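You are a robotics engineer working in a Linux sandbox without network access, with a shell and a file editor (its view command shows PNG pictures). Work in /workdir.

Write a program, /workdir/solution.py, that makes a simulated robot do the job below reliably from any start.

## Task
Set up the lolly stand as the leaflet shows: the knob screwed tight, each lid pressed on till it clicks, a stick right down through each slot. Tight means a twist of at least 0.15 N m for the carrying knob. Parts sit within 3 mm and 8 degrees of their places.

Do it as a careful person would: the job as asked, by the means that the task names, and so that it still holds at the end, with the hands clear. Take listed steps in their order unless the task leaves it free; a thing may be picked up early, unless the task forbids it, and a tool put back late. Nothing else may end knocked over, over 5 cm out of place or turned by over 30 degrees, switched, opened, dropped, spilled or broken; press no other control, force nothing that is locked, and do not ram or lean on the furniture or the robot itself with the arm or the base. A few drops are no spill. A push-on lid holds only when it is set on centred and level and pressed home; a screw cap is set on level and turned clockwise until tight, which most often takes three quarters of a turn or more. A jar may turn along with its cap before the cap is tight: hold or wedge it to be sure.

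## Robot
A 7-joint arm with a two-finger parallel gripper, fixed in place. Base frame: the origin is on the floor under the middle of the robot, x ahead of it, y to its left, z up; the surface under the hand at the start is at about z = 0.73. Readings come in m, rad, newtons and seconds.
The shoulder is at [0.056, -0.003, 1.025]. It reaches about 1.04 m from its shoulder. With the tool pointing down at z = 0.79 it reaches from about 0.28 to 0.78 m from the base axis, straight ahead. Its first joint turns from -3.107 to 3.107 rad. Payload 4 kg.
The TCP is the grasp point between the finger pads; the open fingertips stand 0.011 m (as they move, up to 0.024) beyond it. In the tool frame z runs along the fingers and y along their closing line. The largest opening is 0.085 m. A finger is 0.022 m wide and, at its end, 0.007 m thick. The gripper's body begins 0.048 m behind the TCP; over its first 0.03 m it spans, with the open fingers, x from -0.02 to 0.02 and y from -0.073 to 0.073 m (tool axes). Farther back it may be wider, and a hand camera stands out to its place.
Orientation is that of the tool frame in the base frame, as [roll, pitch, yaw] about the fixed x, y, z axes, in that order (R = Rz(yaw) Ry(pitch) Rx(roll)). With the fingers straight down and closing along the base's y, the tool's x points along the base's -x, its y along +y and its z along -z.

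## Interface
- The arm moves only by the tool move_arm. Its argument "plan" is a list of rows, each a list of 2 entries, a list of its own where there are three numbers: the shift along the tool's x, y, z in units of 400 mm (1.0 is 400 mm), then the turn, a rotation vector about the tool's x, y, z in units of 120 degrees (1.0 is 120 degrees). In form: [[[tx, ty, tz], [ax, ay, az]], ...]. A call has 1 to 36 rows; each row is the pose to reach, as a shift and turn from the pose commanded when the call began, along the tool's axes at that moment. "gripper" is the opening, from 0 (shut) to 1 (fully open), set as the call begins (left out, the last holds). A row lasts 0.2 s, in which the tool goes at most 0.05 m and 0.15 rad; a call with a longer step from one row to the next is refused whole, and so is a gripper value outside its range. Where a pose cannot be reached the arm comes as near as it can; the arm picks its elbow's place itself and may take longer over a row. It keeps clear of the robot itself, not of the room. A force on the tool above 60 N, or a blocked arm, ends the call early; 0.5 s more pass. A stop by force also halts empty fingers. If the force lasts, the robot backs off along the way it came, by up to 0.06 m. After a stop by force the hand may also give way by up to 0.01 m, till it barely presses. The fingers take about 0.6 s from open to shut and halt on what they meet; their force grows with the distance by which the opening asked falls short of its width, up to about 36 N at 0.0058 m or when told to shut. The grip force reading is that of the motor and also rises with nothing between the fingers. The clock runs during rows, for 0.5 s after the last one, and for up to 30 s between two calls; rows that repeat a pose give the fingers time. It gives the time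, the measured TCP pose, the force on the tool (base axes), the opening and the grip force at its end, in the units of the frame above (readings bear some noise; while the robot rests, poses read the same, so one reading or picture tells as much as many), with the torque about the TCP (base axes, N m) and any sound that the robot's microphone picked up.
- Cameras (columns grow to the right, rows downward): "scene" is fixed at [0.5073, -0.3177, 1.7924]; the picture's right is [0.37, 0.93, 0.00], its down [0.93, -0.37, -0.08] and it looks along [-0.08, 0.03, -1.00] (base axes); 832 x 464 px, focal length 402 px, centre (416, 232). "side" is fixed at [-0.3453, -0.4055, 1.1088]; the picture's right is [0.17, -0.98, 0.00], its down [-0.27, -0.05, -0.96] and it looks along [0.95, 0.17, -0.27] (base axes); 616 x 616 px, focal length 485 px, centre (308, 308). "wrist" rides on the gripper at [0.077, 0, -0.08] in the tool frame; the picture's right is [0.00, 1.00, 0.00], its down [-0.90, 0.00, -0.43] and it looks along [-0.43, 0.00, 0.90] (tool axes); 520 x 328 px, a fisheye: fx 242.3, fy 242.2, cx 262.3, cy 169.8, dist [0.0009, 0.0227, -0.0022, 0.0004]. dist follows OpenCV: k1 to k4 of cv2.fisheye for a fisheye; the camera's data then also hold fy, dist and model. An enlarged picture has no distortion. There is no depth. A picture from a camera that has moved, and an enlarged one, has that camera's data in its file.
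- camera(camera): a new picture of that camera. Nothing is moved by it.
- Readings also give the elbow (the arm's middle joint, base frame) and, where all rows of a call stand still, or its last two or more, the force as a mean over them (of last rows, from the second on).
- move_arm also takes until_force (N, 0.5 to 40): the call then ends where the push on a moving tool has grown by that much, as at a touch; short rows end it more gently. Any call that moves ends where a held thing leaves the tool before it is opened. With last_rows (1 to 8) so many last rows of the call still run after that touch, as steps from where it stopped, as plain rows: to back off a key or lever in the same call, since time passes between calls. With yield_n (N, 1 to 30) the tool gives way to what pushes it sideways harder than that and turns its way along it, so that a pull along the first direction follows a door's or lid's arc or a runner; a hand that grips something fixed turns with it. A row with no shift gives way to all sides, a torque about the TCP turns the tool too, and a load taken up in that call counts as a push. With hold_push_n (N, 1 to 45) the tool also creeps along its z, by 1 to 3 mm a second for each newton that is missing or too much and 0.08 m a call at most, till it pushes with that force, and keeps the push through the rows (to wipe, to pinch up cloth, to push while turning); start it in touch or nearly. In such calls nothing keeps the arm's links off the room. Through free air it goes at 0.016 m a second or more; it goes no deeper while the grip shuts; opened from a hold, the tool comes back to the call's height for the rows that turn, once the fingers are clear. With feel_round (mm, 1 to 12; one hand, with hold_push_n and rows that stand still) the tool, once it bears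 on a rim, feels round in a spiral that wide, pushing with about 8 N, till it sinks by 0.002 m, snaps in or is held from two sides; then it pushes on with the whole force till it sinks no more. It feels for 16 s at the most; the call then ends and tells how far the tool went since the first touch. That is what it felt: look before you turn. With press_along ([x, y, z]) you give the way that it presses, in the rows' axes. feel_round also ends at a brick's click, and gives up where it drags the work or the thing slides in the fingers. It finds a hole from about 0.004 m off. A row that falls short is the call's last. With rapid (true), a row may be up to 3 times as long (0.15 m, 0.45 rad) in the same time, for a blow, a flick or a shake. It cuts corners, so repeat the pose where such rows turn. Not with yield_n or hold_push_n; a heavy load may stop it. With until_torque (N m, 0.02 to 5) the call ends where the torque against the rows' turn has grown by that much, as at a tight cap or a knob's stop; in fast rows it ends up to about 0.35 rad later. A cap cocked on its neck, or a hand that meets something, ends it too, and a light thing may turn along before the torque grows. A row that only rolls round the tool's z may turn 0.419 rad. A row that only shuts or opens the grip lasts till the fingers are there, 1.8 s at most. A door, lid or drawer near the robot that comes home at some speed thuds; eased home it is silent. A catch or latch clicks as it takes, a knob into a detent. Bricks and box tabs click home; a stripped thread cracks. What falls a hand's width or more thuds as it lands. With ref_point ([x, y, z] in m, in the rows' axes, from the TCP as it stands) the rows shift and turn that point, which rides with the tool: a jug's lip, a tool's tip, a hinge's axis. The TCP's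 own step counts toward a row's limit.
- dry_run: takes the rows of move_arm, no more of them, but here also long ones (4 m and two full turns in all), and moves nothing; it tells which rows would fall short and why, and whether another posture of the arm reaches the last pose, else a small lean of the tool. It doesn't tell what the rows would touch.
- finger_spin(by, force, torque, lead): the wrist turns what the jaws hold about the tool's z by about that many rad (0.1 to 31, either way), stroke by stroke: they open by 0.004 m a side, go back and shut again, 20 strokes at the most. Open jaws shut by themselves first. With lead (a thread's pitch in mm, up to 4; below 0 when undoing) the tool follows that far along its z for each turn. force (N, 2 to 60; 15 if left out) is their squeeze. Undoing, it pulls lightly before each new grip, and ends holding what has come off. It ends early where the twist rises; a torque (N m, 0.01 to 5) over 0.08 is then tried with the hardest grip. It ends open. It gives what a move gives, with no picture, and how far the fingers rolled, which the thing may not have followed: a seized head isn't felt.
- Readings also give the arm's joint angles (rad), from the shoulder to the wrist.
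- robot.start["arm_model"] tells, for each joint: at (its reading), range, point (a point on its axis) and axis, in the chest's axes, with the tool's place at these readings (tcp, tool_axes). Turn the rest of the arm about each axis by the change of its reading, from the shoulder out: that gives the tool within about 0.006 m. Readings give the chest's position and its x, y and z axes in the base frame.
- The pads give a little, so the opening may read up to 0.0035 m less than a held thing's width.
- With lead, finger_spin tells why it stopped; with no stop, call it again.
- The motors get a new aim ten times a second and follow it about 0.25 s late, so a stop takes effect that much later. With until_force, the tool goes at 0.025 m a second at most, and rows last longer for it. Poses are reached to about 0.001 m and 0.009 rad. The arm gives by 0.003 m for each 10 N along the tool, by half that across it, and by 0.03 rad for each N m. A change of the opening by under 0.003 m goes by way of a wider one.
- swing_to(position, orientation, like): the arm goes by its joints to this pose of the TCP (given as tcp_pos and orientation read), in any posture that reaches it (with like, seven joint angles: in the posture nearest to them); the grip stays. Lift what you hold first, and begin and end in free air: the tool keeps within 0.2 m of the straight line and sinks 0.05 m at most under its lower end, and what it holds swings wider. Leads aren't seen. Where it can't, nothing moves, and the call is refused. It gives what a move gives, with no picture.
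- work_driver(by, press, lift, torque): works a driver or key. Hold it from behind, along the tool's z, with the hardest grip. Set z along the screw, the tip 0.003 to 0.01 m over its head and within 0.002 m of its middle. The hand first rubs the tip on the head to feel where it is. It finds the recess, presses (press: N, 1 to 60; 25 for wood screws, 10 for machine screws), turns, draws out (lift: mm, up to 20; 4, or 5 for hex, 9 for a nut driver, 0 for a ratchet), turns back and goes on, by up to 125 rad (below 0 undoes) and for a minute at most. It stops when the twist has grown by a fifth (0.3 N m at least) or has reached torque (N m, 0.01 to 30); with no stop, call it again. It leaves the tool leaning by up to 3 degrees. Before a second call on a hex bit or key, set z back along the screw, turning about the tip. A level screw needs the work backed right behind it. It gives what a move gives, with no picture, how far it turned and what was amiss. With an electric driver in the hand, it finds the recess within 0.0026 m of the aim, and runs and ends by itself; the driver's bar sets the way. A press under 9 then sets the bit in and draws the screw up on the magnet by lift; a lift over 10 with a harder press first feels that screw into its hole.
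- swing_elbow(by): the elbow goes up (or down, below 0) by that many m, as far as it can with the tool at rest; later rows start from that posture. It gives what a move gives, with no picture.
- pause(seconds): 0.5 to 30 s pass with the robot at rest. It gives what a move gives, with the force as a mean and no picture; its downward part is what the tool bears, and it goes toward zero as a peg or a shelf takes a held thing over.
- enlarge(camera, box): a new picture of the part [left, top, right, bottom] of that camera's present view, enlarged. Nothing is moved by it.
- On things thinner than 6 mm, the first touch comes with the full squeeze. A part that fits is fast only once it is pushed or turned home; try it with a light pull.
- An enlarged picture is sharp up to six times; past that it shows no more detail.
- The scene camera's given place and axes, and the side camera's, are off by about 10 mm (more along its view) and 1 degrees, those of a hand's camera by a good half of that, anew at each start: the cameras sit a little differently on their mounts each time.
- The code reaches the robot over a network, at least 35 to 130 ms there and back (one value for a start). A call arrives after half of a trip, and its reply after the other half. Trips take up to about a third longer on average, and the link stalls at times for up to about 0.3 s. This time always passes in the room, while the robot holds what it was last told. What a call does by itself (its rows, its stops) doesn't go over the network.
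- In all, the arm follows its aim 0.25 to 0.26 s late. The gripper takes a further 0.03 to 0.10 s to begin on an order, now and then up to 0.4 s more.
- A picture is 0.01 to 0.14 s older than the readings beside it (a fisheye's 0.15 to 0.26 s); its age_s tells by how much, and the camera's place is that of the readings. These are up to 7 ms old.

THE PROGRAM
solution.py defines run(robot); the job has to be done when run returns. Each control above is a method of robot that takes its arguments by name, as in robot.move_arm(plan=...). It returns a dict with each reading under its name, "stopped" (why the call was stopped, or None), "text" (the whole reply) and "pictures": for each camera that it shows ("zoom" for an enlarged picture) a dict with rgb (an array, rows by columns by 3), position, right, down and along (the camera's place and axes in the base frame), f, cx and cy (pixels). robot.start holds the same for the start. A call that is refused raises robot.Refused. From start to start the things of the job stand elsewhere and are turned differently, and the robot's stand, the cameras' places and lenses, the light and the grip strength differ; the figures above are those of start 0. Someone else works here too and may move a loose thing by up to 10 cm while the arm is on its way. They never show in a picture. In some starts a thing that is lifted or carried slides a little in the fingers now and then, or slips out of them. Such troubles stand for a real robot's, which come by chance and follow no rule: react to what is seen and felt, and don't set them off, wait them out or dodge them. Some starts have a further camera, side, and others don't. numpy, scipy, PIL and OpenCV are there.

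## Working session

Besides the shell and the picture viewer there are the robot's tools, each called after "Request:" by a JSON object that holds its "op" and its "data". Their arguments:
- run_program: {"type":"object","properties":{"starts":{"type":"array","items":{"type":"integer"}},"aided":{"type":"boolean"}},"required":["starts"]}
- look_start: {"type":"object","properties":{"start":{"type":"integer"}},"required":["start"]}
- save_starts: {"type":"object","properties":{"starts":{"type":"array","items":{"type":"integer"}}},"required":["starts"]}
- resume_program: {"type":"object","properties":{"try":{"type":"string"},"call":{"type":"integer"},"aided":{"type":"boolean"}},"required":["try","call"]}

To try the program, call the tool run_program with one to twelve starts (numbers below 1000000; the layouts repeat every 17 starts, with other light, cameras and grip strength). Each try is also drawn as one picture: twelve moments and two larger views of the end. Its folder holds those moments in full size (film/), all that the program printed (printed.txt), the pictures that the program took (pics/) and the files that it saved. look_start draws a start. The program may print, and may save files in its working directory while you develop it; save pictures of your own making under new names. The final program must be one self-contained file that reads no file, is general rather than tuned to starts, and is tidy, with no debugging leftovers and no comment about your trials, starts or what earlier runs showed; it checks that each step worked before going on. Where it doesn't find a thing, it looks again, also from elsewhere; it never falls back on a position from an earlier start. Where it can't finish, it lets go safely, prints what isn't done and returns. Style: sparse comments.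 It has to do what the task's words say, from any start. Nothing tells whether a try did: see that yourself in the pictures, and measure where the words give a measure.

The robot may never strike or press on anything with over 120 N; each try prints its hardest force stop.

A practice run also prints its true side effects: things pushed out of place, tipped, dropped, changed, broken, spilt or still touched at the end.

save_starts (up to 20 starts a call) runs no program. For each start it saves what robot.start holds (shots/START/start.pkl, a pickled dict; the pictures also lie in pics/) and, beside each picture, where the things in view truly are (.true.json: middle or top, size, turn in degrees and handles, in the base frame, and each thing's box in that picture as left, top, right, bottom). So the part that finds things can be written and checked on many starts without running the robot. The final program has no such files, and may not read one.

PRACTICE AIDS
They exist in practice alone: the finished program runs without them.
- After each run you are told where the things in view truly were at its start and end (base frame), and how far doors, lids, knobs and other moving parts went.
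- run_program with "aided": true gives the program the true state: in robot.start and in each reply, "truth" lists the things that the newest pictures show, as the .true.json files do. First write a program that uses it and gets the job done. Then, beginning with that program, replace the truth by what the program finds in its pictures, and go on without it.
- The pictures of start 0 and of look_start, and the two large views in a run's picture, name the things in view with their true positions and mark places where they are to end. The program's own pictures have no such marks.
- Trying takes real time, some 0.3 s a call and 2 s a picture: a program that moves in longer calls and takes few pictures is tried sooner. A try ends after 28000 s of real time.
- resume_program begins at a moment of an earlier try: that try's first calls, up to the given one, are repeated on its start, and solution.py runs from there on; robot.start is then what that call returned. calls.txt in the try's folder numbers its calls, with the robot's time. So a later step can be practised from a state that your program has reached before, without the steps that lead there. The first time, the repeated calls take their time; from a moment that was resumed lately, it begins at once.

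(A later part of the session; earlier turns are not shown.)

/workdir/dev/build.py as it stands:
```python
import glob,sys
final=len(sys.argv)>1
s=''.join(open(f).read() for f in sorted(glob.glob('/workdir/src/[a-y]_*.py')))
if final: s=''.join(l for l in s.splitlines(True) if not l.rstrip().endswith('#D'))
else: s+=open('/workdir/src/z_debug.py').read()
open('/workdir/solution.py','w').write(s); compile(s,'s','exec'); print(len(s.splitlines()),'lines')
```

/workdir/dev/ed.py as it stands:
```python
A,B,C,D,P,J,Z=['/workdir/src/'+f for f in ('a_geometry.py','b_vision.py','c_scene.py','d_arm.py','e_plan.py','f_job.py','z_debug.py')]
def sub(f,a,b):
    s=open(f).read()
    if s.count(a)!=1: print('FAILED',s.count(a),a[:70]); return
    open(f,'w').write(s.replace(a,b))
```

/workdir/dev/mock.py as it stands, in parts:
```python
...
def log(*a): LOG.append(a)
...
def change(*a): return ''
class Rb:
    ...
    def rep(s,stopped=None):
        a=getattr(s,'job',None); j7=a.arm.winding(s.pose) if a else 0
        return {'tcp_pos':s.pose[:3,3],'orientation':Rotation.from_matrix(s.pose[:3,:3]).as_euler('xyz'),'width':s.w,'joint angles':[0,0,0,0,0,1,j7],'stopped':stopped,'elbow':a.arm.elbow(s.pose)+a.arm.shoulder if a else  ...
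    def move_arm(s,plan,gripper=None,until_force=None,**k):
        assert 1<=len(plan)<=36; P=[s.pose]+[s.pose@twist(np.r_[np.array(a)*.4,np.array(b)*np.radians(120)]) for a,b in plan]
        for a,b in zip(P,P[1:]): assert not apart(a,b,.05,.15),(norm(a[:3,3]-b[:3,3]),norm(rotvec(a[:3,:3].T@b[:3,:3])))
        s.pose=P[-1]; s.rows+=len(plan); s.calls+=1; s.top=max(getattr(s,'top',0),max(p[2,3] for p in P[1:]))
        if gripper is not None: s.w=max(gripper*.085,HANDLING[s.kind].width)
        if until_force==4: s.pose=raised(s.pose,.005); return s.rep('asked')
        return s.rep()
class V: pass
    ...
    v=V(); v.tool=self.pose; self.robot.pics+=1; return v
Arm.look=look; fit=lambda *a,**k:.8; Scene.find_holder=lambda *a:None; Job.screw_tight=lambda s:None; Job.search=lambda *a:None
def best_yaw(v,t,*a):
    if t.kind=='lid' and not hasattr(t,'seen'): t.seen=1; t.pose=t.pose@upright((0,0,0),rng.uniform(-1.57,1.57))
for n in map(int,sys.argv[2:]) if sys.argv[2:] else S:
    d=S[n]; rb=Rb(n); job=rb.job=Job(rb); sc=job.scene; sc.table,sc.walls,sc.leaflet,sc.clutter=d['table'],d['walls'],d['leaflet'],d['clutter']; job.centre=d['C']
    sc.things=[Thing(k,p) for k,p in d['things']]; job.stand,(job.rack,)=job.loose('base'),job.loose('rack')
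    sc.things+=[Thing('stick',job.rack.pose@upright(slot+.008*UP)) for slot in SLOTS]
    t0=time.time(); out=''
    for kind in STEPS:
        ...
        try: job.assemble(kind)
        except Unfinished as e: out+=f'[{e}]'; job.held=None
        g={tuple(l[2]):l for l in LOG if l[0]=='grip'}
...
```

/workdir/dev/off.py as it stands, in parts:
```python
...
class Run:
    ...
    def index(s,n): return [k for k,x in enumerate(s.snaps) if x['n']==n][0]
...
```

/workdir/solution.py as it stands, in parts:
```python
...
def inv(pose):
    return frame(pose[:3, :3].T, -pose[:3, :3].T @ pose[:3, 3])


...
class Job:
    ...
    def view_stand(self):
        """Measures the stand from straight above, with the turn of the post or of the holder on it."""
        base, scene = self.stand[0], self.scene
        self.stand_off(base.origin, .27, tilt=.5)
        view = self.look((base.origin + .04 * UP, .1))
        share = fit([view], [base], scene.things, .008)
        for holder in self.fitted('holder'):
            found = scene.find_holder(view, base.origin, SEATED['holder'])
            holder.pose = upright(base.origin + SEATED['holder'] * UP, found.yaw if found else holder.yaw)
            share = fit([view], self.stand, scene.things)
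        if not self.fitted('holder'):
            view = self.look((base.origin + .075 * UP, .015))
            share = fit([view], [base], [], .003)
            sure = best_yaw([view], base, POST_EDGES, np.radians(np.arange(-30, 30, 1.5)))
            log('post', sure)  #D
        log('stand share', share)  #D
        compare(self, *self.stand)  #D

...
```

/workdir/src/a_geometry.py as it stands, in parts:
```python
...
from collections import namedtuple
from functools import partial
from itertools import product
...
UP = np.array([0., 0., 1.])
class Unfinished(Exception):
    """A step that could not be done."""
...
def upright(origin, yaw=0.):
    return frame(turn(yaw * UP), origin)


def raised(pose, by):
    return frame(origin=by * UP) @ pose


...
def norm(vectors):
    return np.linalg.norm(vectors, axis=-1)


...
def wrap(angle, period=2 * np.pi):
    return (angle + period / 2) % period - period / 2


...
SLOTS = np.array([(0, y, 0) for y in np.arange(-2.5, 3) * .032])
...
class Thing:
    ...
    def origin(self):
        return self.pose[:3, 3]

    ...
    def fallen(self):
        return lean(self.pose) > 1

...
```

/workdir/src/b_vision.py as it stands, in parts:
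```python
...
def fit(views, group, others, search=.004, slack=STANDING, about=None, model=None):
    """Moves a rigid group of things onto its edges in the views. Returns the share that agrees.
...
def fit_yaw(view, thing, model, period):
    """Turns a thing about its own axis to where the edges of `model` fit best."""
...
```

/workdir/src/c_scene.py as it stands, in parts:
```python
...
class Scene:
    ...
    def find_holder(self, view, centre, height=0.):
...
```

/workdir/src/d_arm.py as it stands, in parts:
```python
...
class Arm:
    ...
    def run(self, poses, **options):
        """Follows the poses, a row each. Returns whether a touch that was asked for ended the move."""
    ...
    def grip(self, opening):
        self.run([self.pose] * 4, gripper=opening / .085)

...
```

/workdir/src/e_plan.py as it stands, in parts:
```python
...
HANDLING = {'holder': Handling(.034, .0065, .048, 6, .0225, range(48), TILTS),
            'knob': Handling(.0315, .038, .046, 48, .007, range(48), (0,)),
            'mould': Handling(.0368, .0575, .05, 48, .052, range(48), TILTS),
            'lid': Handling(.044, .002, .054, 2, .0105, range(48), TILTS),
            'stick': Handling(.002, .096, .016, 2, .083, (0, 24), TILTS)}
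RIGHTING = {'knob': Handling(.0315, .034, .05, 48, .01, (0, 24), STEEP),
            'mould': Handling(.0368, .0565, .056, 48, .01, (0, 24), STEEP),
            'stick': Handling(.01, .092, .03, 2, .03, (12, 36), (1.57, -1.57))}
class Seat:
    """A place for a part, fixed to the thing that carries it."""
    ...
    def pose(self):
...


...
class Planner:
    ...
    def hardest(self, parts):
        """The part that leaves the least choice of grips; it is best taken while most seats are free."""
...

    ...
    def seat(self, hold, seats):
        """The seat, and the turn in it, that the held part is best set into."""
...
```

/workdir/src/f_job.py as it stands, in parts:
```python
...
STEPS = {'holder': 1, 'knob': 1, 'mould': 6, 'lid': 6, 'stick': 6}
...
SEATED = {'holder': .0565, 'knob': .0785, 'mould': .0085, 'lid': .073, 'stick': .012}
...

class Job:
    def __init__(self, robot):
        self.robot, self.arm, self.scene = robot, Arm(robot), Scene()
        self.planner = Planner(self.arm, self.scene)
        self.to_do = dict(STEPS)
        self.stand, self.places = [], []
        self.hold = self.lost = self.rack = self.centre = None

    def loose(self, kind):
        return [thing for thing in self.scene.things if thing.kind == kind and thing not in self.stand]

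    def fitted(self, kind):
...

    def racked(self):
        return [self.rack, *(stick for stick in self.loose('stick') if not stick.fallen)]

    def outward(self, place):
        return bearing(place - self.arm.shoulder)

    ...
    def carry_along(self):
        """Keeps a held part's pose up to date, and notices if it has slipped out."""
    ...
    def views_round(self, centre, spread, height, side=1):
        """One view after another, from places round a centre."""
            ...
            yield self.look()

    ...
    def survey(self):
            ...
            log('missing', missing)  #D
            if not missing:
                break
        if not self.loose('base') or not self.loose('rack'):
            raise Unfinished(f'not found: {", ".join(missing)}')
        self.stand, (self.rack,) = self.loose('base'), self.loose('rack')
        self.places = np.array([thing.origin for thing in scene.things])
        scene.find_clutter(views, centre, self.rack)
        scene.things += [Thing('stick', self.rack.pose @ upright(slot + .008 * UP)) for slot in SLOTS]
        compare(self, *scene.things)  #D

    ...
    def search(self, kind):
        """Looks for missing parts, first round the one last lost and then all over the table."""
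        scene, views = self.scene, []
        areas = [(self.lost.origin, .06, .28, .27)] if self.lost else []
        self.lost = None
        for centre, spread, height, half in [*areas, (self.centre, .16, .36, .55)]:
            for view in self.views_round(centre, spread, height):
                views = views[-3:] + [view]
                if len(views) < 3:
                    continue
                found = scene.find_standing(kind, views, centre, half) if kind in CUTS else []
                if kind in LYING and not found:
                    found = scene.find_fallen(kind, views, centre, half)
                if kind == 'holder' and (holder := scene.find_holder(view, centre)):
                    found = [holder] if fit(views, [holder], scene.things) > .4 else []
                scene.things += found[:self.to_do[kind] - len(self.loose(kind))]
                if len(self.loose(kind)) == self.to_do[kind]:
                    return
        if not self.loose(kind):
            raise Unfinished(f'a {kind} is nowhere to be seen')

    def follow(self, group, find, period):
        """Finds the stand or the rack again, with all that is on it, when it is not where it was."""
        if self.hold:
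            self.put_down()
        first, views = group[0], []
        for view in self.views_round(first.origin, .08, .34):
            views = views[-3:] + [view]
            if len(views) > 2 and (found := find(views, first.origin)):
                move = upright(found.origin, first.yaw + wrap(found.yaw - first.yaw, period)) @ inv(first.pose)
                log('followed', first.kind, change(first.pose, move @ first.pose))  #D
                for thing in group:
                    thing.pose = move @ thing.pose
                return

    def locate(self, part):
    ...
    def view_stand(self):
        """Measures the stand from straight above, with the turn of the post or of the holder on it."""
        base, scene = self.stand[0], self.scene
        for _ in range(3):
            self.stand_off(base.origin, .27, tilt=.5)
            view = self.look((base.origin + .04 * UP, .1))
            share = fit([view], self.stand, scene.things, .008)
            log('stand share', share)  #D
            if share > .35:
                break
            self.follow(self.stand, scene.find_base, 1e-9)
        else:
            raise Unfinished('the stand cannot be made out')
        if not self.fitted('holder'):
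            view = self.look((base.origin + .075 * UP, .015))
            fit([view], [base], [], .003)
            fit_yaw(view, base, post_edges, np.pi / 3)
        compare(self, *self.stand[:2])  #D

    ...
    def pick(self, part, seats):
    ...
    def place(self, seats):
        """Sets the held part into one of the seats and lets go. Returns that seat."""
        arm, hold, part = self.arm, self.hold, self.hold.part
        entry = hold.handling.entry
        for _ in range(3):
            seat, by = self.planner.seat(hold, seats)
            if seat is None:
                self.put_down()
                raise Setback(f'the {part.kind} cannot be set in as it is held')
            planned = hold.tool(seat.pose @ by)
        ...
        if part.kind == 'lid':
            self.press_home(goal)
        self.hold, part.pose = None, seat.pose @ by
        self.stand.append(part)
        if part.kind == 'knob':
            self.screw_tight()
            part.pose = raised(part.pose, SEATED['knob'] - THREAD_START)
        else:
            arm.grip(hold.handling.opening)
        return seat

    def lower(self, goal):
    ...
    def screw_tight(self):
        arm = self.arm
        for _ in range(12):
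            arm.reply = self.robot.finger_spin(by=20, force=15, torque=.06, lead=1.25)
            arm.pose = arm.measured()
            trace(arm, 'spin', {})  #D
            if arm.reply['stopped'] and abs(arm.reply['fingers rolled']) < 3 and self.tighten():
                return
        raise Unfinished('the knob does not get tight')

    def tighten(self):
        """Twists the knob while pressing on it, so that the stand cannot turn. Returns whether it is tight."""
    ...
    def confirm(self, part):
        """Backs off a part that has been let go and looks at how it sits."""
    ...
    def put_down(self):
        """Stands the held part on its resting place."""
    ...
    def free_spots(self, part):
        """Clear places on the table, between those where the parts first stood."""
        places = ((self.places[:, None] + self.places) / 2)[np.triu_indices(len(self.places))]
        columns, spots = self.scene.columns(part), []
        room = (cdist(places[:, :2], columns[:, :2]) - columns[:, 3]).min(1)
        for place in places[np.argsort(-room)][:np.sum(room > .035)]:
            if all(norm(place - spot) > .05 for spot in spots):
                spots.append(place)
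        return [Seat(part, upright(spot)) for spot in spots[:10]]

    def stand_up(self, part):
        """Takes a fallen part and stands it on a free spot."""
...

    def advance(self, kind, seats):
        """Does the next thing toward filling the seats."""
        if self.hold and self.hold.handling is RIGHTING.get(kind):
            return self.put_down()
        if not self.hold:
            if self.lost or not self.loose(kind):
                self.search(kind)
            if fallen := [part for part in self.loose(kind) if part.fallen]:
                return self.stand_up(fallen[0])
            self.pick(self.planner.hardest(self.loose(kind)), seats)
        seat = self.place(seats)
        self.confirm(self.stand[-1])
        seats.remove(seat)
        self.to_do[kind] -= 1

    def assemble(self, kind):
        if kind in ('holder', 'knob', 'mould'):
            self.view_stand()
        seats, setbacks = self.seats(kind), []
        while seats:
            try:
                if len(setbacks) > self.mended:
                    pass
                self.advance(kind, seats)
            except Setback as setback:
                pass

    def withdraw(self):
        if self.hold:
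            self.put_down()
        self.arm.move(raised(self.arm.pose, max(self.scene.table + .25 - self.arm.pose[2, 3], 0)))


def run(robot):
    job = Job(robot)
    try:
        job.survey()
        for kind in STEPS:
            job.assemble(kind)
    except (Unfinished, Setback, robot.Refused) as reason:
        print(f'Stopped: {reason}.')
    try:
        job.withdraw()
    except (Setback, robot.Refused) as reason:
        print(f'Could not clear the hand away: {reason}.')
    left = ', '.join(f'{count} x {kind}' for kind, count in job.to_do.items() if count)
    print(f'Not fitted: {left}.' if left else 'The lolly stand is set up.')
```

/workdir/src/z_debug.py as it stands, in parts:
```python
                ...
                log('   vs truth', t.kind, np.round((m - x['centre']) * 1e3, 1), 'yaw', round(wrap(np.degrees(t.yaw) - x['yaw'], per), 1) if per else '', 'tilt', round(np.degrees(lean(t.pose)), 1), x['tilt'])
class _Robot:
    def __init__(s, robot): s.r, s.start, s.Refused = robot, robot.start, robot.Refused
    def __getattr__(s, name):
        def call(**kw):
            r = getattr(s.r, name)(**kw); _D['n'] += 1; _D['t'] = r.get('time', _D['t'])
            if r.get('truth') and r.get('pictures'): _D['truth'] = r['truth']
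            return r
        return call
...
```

```bash
cd /workdir && python - <<'E'
exec(open('dev/ed.py').read())
s=open(J).read()
a=s.index("    def advance(self, kind, seats):"); b=s.index("    def withdraw(self):")
s=s[:a]+'''    def advance(self, kind, seats):
        """Does the next thing toward filling the seats."""
        if self.hold and self.hold.handling is RIGHTING.get(kind):
            return self.put_down()
        if not self.hold:
            if self.lost or not self.loose(kind):
                self.search(kind)
            if fallen := [part for part in self.loose(kind) if part.fallen]:
                return self.stand_up(fallen[0])
            self.pick(self.planner.hardest(self.loose(kind)), seats)
        self.place(seats)
        self.confirm(self.stand[-1])

    def assemble(self, kind):
        if kind in ('holder', 'knob', 'mould'):
            self.view_stand()
        seats, setbacks = self.seats(kind), 0
        while self.to_do(kind):
            try:
                self.advance(kind, vacant(seats, self.fitted(kind)))
            except Setback as setback:
                log('SETBACK', setback)  #D
                setbacks += 1
                if setbacks > 12:
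                    raise Unfinished(setback) from None
                with suppress(Setback):
                    self.carry_along()
                with suppress(Setback):
                    self.arm.move(raised(self.arm.pose, .04 + (self.hold.handling.entry if self.hold else 0)))

'''+s[b:]
open(J,'w').write(s)
sub(A,"from functools import partial","from contextlib import suppress\nfrom functools import partial")
sub(J,"        self.to_do = dict(STEPS)\n","")
sub(J,'''    def racked(self):''','''    def to_do(self, kind):
        return STEPS[kind] - len(self.fitted(kind))

    def racked(self):''')
sub(J,'''found[:self.to_do[kind] - len(self.loose(kind))]
                if len(self.loose(kind)) == self.to_do[kind]:''','''found[:self.to_do(kind) - len(self.loose(kind))]
                if len(self.loose(kind)) == self.to_do(kind):''')
sub(J,"f'{count} x {kind}' for kind, count in job.to_do.items() if count)","f'{job.to_do(kind)} x {kind}' for kind in STEPS if job.to_do(kind))")
sub(J,'''class Job:
''','''def vacant(seats, parts):
    return [seat for seat in seats if all(norm(seat.pose[:2, 3] - part.origin[:2]) > .015 for part in parts)]


def shift_group(group, member, found, period):
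    """Moves a group so that a member comes to where it was found, turning it as little as its symmetry allows."""
    move = upright(found.origin, member.yaw + wrap(found.yaw - member.yaw, period)) @ inv(member.pose)
    for thing in group:
        thing.pose = move @ thing.pose


class Job:
''')
sub(J,'''        first, views = group[0], []
        for view in self.views_round(first.origin, .08, .34):
            views = views[-3:] + [view]
            if len(views) > 2 and (found := find(views, first.origin)):
                move = upright(found.origin, first.yaw + wrap(found.yaw - first.yaw, period)) @ inv(first.pose)
                log('followed', first.kind, change(first.pose, move @ first.pose))  #D
                for thing in group:
                    thing.pose = move @ thing.pose
                return
''','''        views = []
        for view in self.views_round(group[0].origin, .08, .34):
            views = views[-3:] + [view]
            if len(views) > 2 and (found := find(views, group[0].origin)):
                log('followed', found.kind, change(group[0].pose, found.pose))  #D
                return shift_group(group, group[0], found, period)
''')
sub(J,'''        if self.hold:
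            self.put_down()
        views = []''','''        views = []''')
sub(J,'''            share = fit([view], self.stand, scene.things, .008)
            log('stand share', share)  #D
            if share > .35:
                break
            self.follow(self.stand, scene.find_base, 1e-9)
''','''            for holder in self.fitted('holder'):
                if found := scene.find_holder(view, base.origin, SEATED['holder']):
                    shift_group(self.stand, holder, found, np.pi / 3)
            share = [fit([view], self.stand, scene.things, search) for search in (.008, .003)][-1]
            log('stand share', share)  #D
            if share > .35:
                break
            self.follow(self.stand, scene.find_base, .001)
''')
sub(J,'''and lets go. Returns that seat."""''','''and lets go."""''')
sub(J,'''            arm.grip(hold.handling.opening)
        return seat
''','''            arm.grip(hold.handling.opening)
''')
sub(J,'''            if arm.reply['stopped'] and abs(arm.reply['fingers rolled']) < 3 and self.tighten():
                return
''','''            with suppress(Setback):
                if arm.reply['stopped'] and abs(arm.reply['fingers rolled']) < 3 and self.tighten():
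                    return
''')
sub(J,'''        """Clear places on the table, between those where the parts first stood."""
''','''        """Places to stand a part on: a slot of the rack, or a clear one between those where the parts first stood."""
        if part.kind == 'stick':
            return vacant(self.slots(), self.racked()[1:])
''')
sub(J,"[Seat(part, upright(spot)) for spot in spots[:10]]","[Thing(part.kind, upright(spot)) for spot in spots[:10]]")
sub(J,"        scene.things += [Thing('stick', self.rack.pose @ upright(slot + .008 * UP)) for slot in SLOTS]\n","        scene.things += self.slots()\n")
sub(J,'''    def outward(self, place):''','''    def slots(self):
        return [Thing('stick', self.rack.pose @ upright(slot + .008 * UP)) for slot in SLOTS]

    def outward(self, place):''')
s=open(Z).read()
s=s.replace("class _Robot:",'''DROPS = {}
def test_drop(job, top):
    hold, arm = job.hold, job.arm
    if DROPS.get(hold.part.kind) and hold.handling is HANDLING[hold.part.kind] and norm(hold.part.origin - hold.rest[:3, 3]) < .01:
        DROPS[hold.part.kind] -= 1
        h = np.random.default_rng().uniform(.03, .09); log('TEST DROP', hold.part.kind, h)
        arm.move(raised(arm.pose, h))
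        try: arm.run([raised(arm.pose, .02), raised(arm.pose, .04)], gripper=(arm.width + .004) / .085); arm.grip(0)
        except Setback: arm.grip(0)
        job.carry_along()
class _Robot:''')
open(Z,'w').write(s)
E
python dev/build.py
python - <<'E'
s=open('/workdir/dev/mock.py').read()
s=s.replace("def best_yaw(v,t,*a):","def test_drop(*a): pass\ndef fit_yaw(v,t,*a):").replace("job.held=None","job.hold=None").replace("s.pose=raised(s.pose,.005); return s.rep('asked')","\n            if len(plan)>2 and norm(P[-1][:3,3]-P[0][:3,3])>.012 and s.job.hold and s.job.hold.part.origin[2]>0 and getattr(s,'low',0): s.pose=raised(s.pose,.008); s.low=0; return s.rep('asked')\n            s.low=1")
s=s.replace("        if until_force==4: \n","        if until_force==4:\n").replace("job.stand,(job.rack,)=","job.places=np.array([t.origin for t in sc.things]); job.stand,(job.rack,)=")
open('/workdir/dev/mock.py','w').write(s)
E
(python dev/mock.py 0 0 1 2 3 4 5 6 7 > /tmp/a.txt 2>&1 & python dev/mock.py 0 8 9 10 11 12 13 14 15 16 > /tmp/b.txt 2>&1; wait); cat /tmp/a.txt /tmp/b.txt | cut -c1-330
```

```text
1566 lines
Traceback (most recent call last):
  File "/workdir/dev/mock.py", line 38, in <module>
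    try: job.assemble(kind)
         ~~~~~~~~~~~~^^^^^^
  File "/workdir/src/f_job.py", line 486, in assemble
    self.advance(kind, vacant(seats, self.fitted(kind)))
    ~~~~~~~~~~~~^^^^^^^^^^^^^^^^^^^^^^^^^^^^^^^^^^^^^^^^
  File "/workdir/src/f_job.py", line 476, in advance
    self.pick(self.planner.hardest(self.loose(kind)), seats)
              ~~~~~~~~~~~~~~~~~~~~^^^^^^^^^^^^^^^^^^
  File "/workdir/src/e_plan.py", line 95, in hardest
    return parts[np.argmin(np.where(choice > .3, choice, 1e3 - choice))]
                 ~~~~~~~~~^^^^^^^^^^^^^^^^^^^^^^^^^^^^^^^^^^^^^^^^^^^^^
ValueError: attempt to get argmin of an empty sequence
Traceback (most recent call last):
  File "/workdir/dev/mock.py", line 38, in <module>
    try: job.assemble(kind)
         ~~~~~~~~~~~~^^^^^^
  File "/workdir/src/f_job.py", line 486, in assemble
    self.advance(kind, vacant(seats, self.fitted(kind)))
    ~~~~~~~~~~~~^^^^^^^^^^^^^^^^^^^^^^^^^^^^^^^^^^^^^^^^
  File "/workdir/src/f_job.py", line 476, in advance
    self.pick(self.planner.hardest(self.loose(kind)), seats)
    ~~~~~~~~~^^^^^^^^^^^^^^^^^^^^^^^^^^^^^^^^^^^^^^^^^^^^^^^
  File "/workdir/src/f_job.py", line 241, in pick
    grip = self.planner.grip(part, seats)
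  File "/workdir/src/e_plan.py", line 102, in grip
    setting = np.min([self.table(part, seat.pose, headings, handling.entry + .04) for seat in seats], 0)
ValueError: zero-size array to reduction operation minimum which has no identity
```

```bash
cd /workdir && sed -i "s/        except Unfinished as e:/        except ValueError: print(kind,LOG[-14:]); raise SystemExit\n        except Unfinished as e:/" dev/mock.py && python dev/mock.py 0 0 | cut -c1-1500; python dev/mock.py 0 8 | cut -c1-1500; sed -n 14,24p dev/mock.py
```

```text
lid [('seat costs', array([inf, inf])), ('in hand', 'lid', array([0.8, 0.8, 0.8, 0.8]), ''), ('SETBACK', Setback('the lid cannot be set in as it is held')), ('grip', 'lid', array([ 0.5095, -0.0611,  0.7307]), 'tilt', 0, 'heading', np.float64(-0.49800496981303777), 'cost', np.float64(1.199021775890488)), ('located', 'lid', 'share 0.80', ''), ('located', 'lid', 'share 0.80', ''), ('gripped', 0.044), ('seat costs', array([1.0917,    inf])), ('in hand', 'lid', array([0.8, 0.8, 0.8, 0.8]), ''), ('stand', 'share 0.80', ''), ('host', 'mould', 'share 0.80', ''), ('touch', True, array([ 0.,  0., -0.])), ('seated', 'lid', 'share 0.80', ''), ('askew', np.float64(0.0))]
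stick [('located', 'stick', 'share 0.80', ''), ('gripped', 0.002), ('seat costs', array([0.164 , 0.1613])), ('stand', 'share 0.80', ''), ('host', 'lid', 'share 0.80', ''), ('touch', True, array([0., 0., 0.])), ('grip', 'stick', array([ 0.7102, -0.1116,  0.739 ]), 'tilt', 0, 'heading', np.float64(0.12061074105367364), 'cost', np.float64(0.7494271147449565)), ('located', 'stick', 'share 0.80', ''), ('located', 'stick', 'share 0.80', ''), ('gripped', 0.002), ('seat costs', array([0.164])), ('stand', 'share 0.80', ''), ('host', 'lid', 'share 0.80', ''), ('touch', True, array([-0.,  0.,  0.]))]
        return {'tcp_pos':s.pose[:3,3],'orientation':Rotation.from_matrix(s.pose[:3,:3]).as_euler('xyz'),'width':s.w,'joint angles':[0,0,0,0,0,1,j7],'stopped':stopped,'elbow':a.arm.elbow(s.pose)+a.arm.shoulder if a else 0,'heard':'snap','moment':[0,0,0],'ft_force':[0,0,0]}
    def move_arm(s,plan,gripper=None,until_force=None,**k):
        assert 1<=len(plan)<=36; P=[s.pose]+[s.pose@twist(np.r_[np.array(a)*.4,np.array(b)*np.radians(120)]) for a,b in plan]
        for a,b in zip(P,P[1:]): assert not apart(a,b,.05,.15),(norm(a[:3,3]-b[:3,3]),norm(rotvec(a[:3,:3].T@b[:3,:3])))
        s.pose=P[-1]; s.rows+=len(plan); s.calls+=1; s.top=max(getattr(s,'top',0),max(p[2,3] for p in P[1:]))
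        if gripper is not None: s.w=max(gripper*.085,HANDLING[s.kind].width)
        if until_force==4:
            if len(plan)>2 and norm(P[-1][:3,3]-P[0][:3,3])>.012 and s.job.hold and s.job.hold.part.origin[2]>0 and getattr(s,'low',0): s.pose=raised(s.pose,.008); s.low=0; return s.rep('asked')
            s.low=1
        return s.rep()
class V: pass
```

```bash
cd /workdir && sed -i "s/print(kind,LOG\[-14:\])/print(out,kind,[l for l in LOG if l[0]=='SETBACK'],[t.kind for t in sc.things],[t.kind for t in job.stand])/" dev/mock.py && python dev/mock.py 0 0 | cut -c1-1500; python dev/mock.py 0 8 | cut -c1-1500
```

```text
 holder(1.05):0.38/1.2 knob(0.92):0/0.1 mould(0.97):0/0.3 0/0.4 0/0.4 0/0.5 0.12/0.6 0.12/0.8 lid [('SETBACK', Setback('the lid cannot be set in as it is held')), ('SETBACK', Setback('the lid cannot be set in as it is held')), ('SETBACK', Setback('the lid cannot be set in as it is held')), ('SETBACK', Setback('the lid cannot be set in as it is held')), ('SETBACK', Setback('the lid cannot be set in as it is held')), ('SETBACK', Setback('the lid cannot be set in as it is held')), ('SETBACK', Setback('the lid cannot be set in as it is held')), ('SETBACK', Setback('the lid cannot be set in as it is held'))] ['holder', 'lid', 'lid', 'lid', 'lid', 'lid', 'base', 'mould', 'mould', 'mould', 'mould', 'mould', 'mould', 'knob', 'rack', 'stick', 'stick', 'stick', 'stick', 'stick', 'stick'] ['base', 'holder', 'knob', 'mould', 'mould', 'mould', 'mould', 'mould', 'mould', 'lid', 'lid', 'lid', 'lid', 'lid']
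 holder(1.05):0.25/0.9 knob(0.92):0/0.1 mould(0.97):0/0.3 0/0.3 0/0.3 0/0.4 0/0.4 0/0.5[the lid cannot be set in as it is held] lid(0.91):0/0.4 0/0.4 0/0.4 -0.3/1.0 0/1.1<the lid cannot be set in as it is held><the lid cannot be set in as it is held><the lid cannot be set in as it is held><the lid cannot be set in as it is held><the lid cannot be set in as it is held><the lid cannot be set in as it is held><the lid cannot be set in as it is held><the lid cannot be set in as it is held><the lid cannot be set in as it is held><the lid cannot be set in as it is held><the lid cannot be set in as it is held><the lid cannot be set in as it is held><the lid cannot be set in as it is held> stick [] ['holder', 'lid', 'lid', 'lid', 'lid', 'lid', 'lid', 'base', 'mould', 'mould', 'mould', 'mould', 'mould', 'mould', 'knob', 'rack', 'stick', 'stick', 'stick', 'stick', 'stick', 'stick'] ['base', 'holder', 'knob', 'mould', 'mould', 'mould', 'mould', 'mould', 'mould', 'lid', 'lid', 'lid', 'lid', 'stick', 'stick', 'stick', 'stick']
```

```bash
cd /workdir && python - <<'E'
s=open('/workdir/dev/mock.py').read()
s=s.replace("if t.kind=='lid' and not hasattr(t,'seen')","if t.kind=='lid' and t in sc.things and not hasattr(t,'seen')")
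s=s.replace("Job.search=lambda *a:None","\ndef search(s,k): raise Unfinished('none left')\nJob.search=search")
s=s.replace("        except Unfinished as e: out+=f'[{e}]'; job.hold=None","        except Unfinished as e: out+=f'[{e}]'; job.hold=None; STEPS['stick']=len(job.fitted('lid'))")
s=s.replace("    t0=time.time(); out=''","    t0=time.time(); out=''; STEPS['stick']=6")
open('/workdir/dev/mock.py','w').write(s)
E
(python dev/mock.py 0 0 1 2 3 4 5 6 7 > /tmp/a.txt 2>&1 & python dev/mock.py 0 8 9 10 11 12 13 14 15 16 > /tmp/b.txt 2>&1; wait); cat /tmp/a.txt /tmp/b.txt | cut -c1-330
```

```text
0 38s 1509 187 76  holder(1.05):0.38/1.2 knob(0.92):0/0.1 mould(0.97):0/0.3 0/0.4 0/0.4 0/0.5 0.12/0.6 0.12/0.8[none left] lid(0.91):-0.15/1.1 0.12/0.8 0/0.6 0/1.1 0/1.2 stick(1.01):0.25/1.3 0.25/1.2 0.25/1.1 0.12/1.2 0.25/1.1
1 39s 1570 208 84  holder(1.05):0.12/0.5 knob(0.92):0/0.1 mould(0.97):0.38/1.3 0.12/0.8 0/0.5 0/0.4 0/0.4 0/0.5 lid(0.91):0/0.7 0/0.5 0.12/0.7 0/1.1 0/1.1 0/1.3 stick(1.01):0.12/1.0 0.12/0.9 0/0.9 0.12/0.9 0.12/0.5 0/0.4
2 40s 1599 208 84  holder(1.05):0.12/0.5 knob(0.92):0/0.1 mould(0.96):0/0.3 0/0.3 0/0.4 0/0.4 0/0.4 0/0.4 lid(0.91):-0.15/1.0 0/0.5 -0.3/1.0 -0.3/1.0 0/1.1 0/1.1 stick(1.01):0.25/1.2 0.25/1.1 0.12/1.1 0.12/1.0 0.12/1.1 0.12/0.5
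3 39s 1588 209 84  holder(1.05):0.25/0.7 knob(0.92):0/0.1 mould(0.97):0.38/1.3 0/0.4 0/0.4 0/0.4 0/0.5 0.12/0.6 lid(0.91):-0.3/1.4 -0.15/1.4 0.25/1.2 0/1.2 0/1.2 0/1.3 stick(1.00):0.12/1.0 0.12/0.9 0.12/0.9 0/1.0 0.12/1.0 0.12/0.6
Traceback (most recent call last):
  File "/workdir/dev/mock.py", line 34, in <module>
    d=S[n]; rb=Rb(n); job=rb.job=Job(rb); sc=job.scene; sc.table,sc.walls,sc.leaflet,sc.clutter=d['table'],d['walls'],d['leaflet'],d['clutter']; job.centre=d['C']
      ~^^^
KeyError: 4
8 42s 1588 208 84  holder(1.05):0.25/0.9 knob(0.92):0/0.1 mould(0.97):0/0.3 0/0.3 0/0.3 0/0.4 0/0.4 0/0.5 lid(0.91):0/0.4 0/0.5 0/0.6 0/1.1 0/1.1 0/1.3 stick(1.01):0.12/0.9 0/0.8 0/0.6 0/0.7 0/0.2 0/0.2
9 34s 1346 187 76  holder(1.05):0.25/0.9 knob(0.92):0/0.1 mould(0.97):0.38/1.1 0/0.3 0.12/0.6 0/0.3 0/0.4 0/0.4[none left] lid(0.91):0/0.8 0/0.5 0/0.4 0/1.1 0/1.1 stick(1.01):0/0.6 0/0.7 0/0.7 0/0.7 0/0.8
10 40s 1552 208 84  holder(1.05):0.12/0.5 knob(0.92):0/0.1 mould(0.97):0/0.3 0/0.3 0/0.3 0/0.4 0/0.4 0/0.5 lid(0.91):-0.3/1.6 0/0.4 0/0.5 0/1.2 0/1.2 0/1.2 stick(1.01):0.25/1.1 0.25/1.1 0.12/1.0 0.12/0.9 0.12/1.0 0.12/0.5
11 36s 1342 187 76  holder(1.05):0.25/0.7 knob(0.92):0/0.1 mould(0.94):0/0.5 0/0.3 0/0.4 0/0.4 0/0.4 0/0.4[none left] lid(0.91):0/0.9 0/0.9 -0.3/1.1 0.25/1.1 0/1.1 stick(1.01):0.12/0.9 0.12/0.9 0.12/0.9 0/0.9 0/0.9
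12 34s 1609 208 84  holder(1.05):0.5/1.3 knob(0.92):0/0.3 mould(0.97):0.5/1.7 0.38/1.1 0/0.4 0.12/0.7 0.25/0.8 0.25/0.9 lid(0.91):-0.15/1.1 0/0.8 0.25/0.9 0/1.2 0/1.2 0.25/1.6 stick(1.01):0.25/1.2 0/0.6 0.12/0.9 0.25/1.3 0.25/1.4 0.25/1.0
Traceback (most recent call last):
  File "/workdir/dev/mock.py", line 34, in <module>
    d=S[n]; rb=Rb(n); job=rb.job=Job(rb); sc=job.scene; sc.table,sc.walls,sc.leaflet,sc.clutter=d['table'],d['walls'],d['leaflet'],d['clutter']; job.centre=d['C']
      ~^^^
KeyError: 13
```

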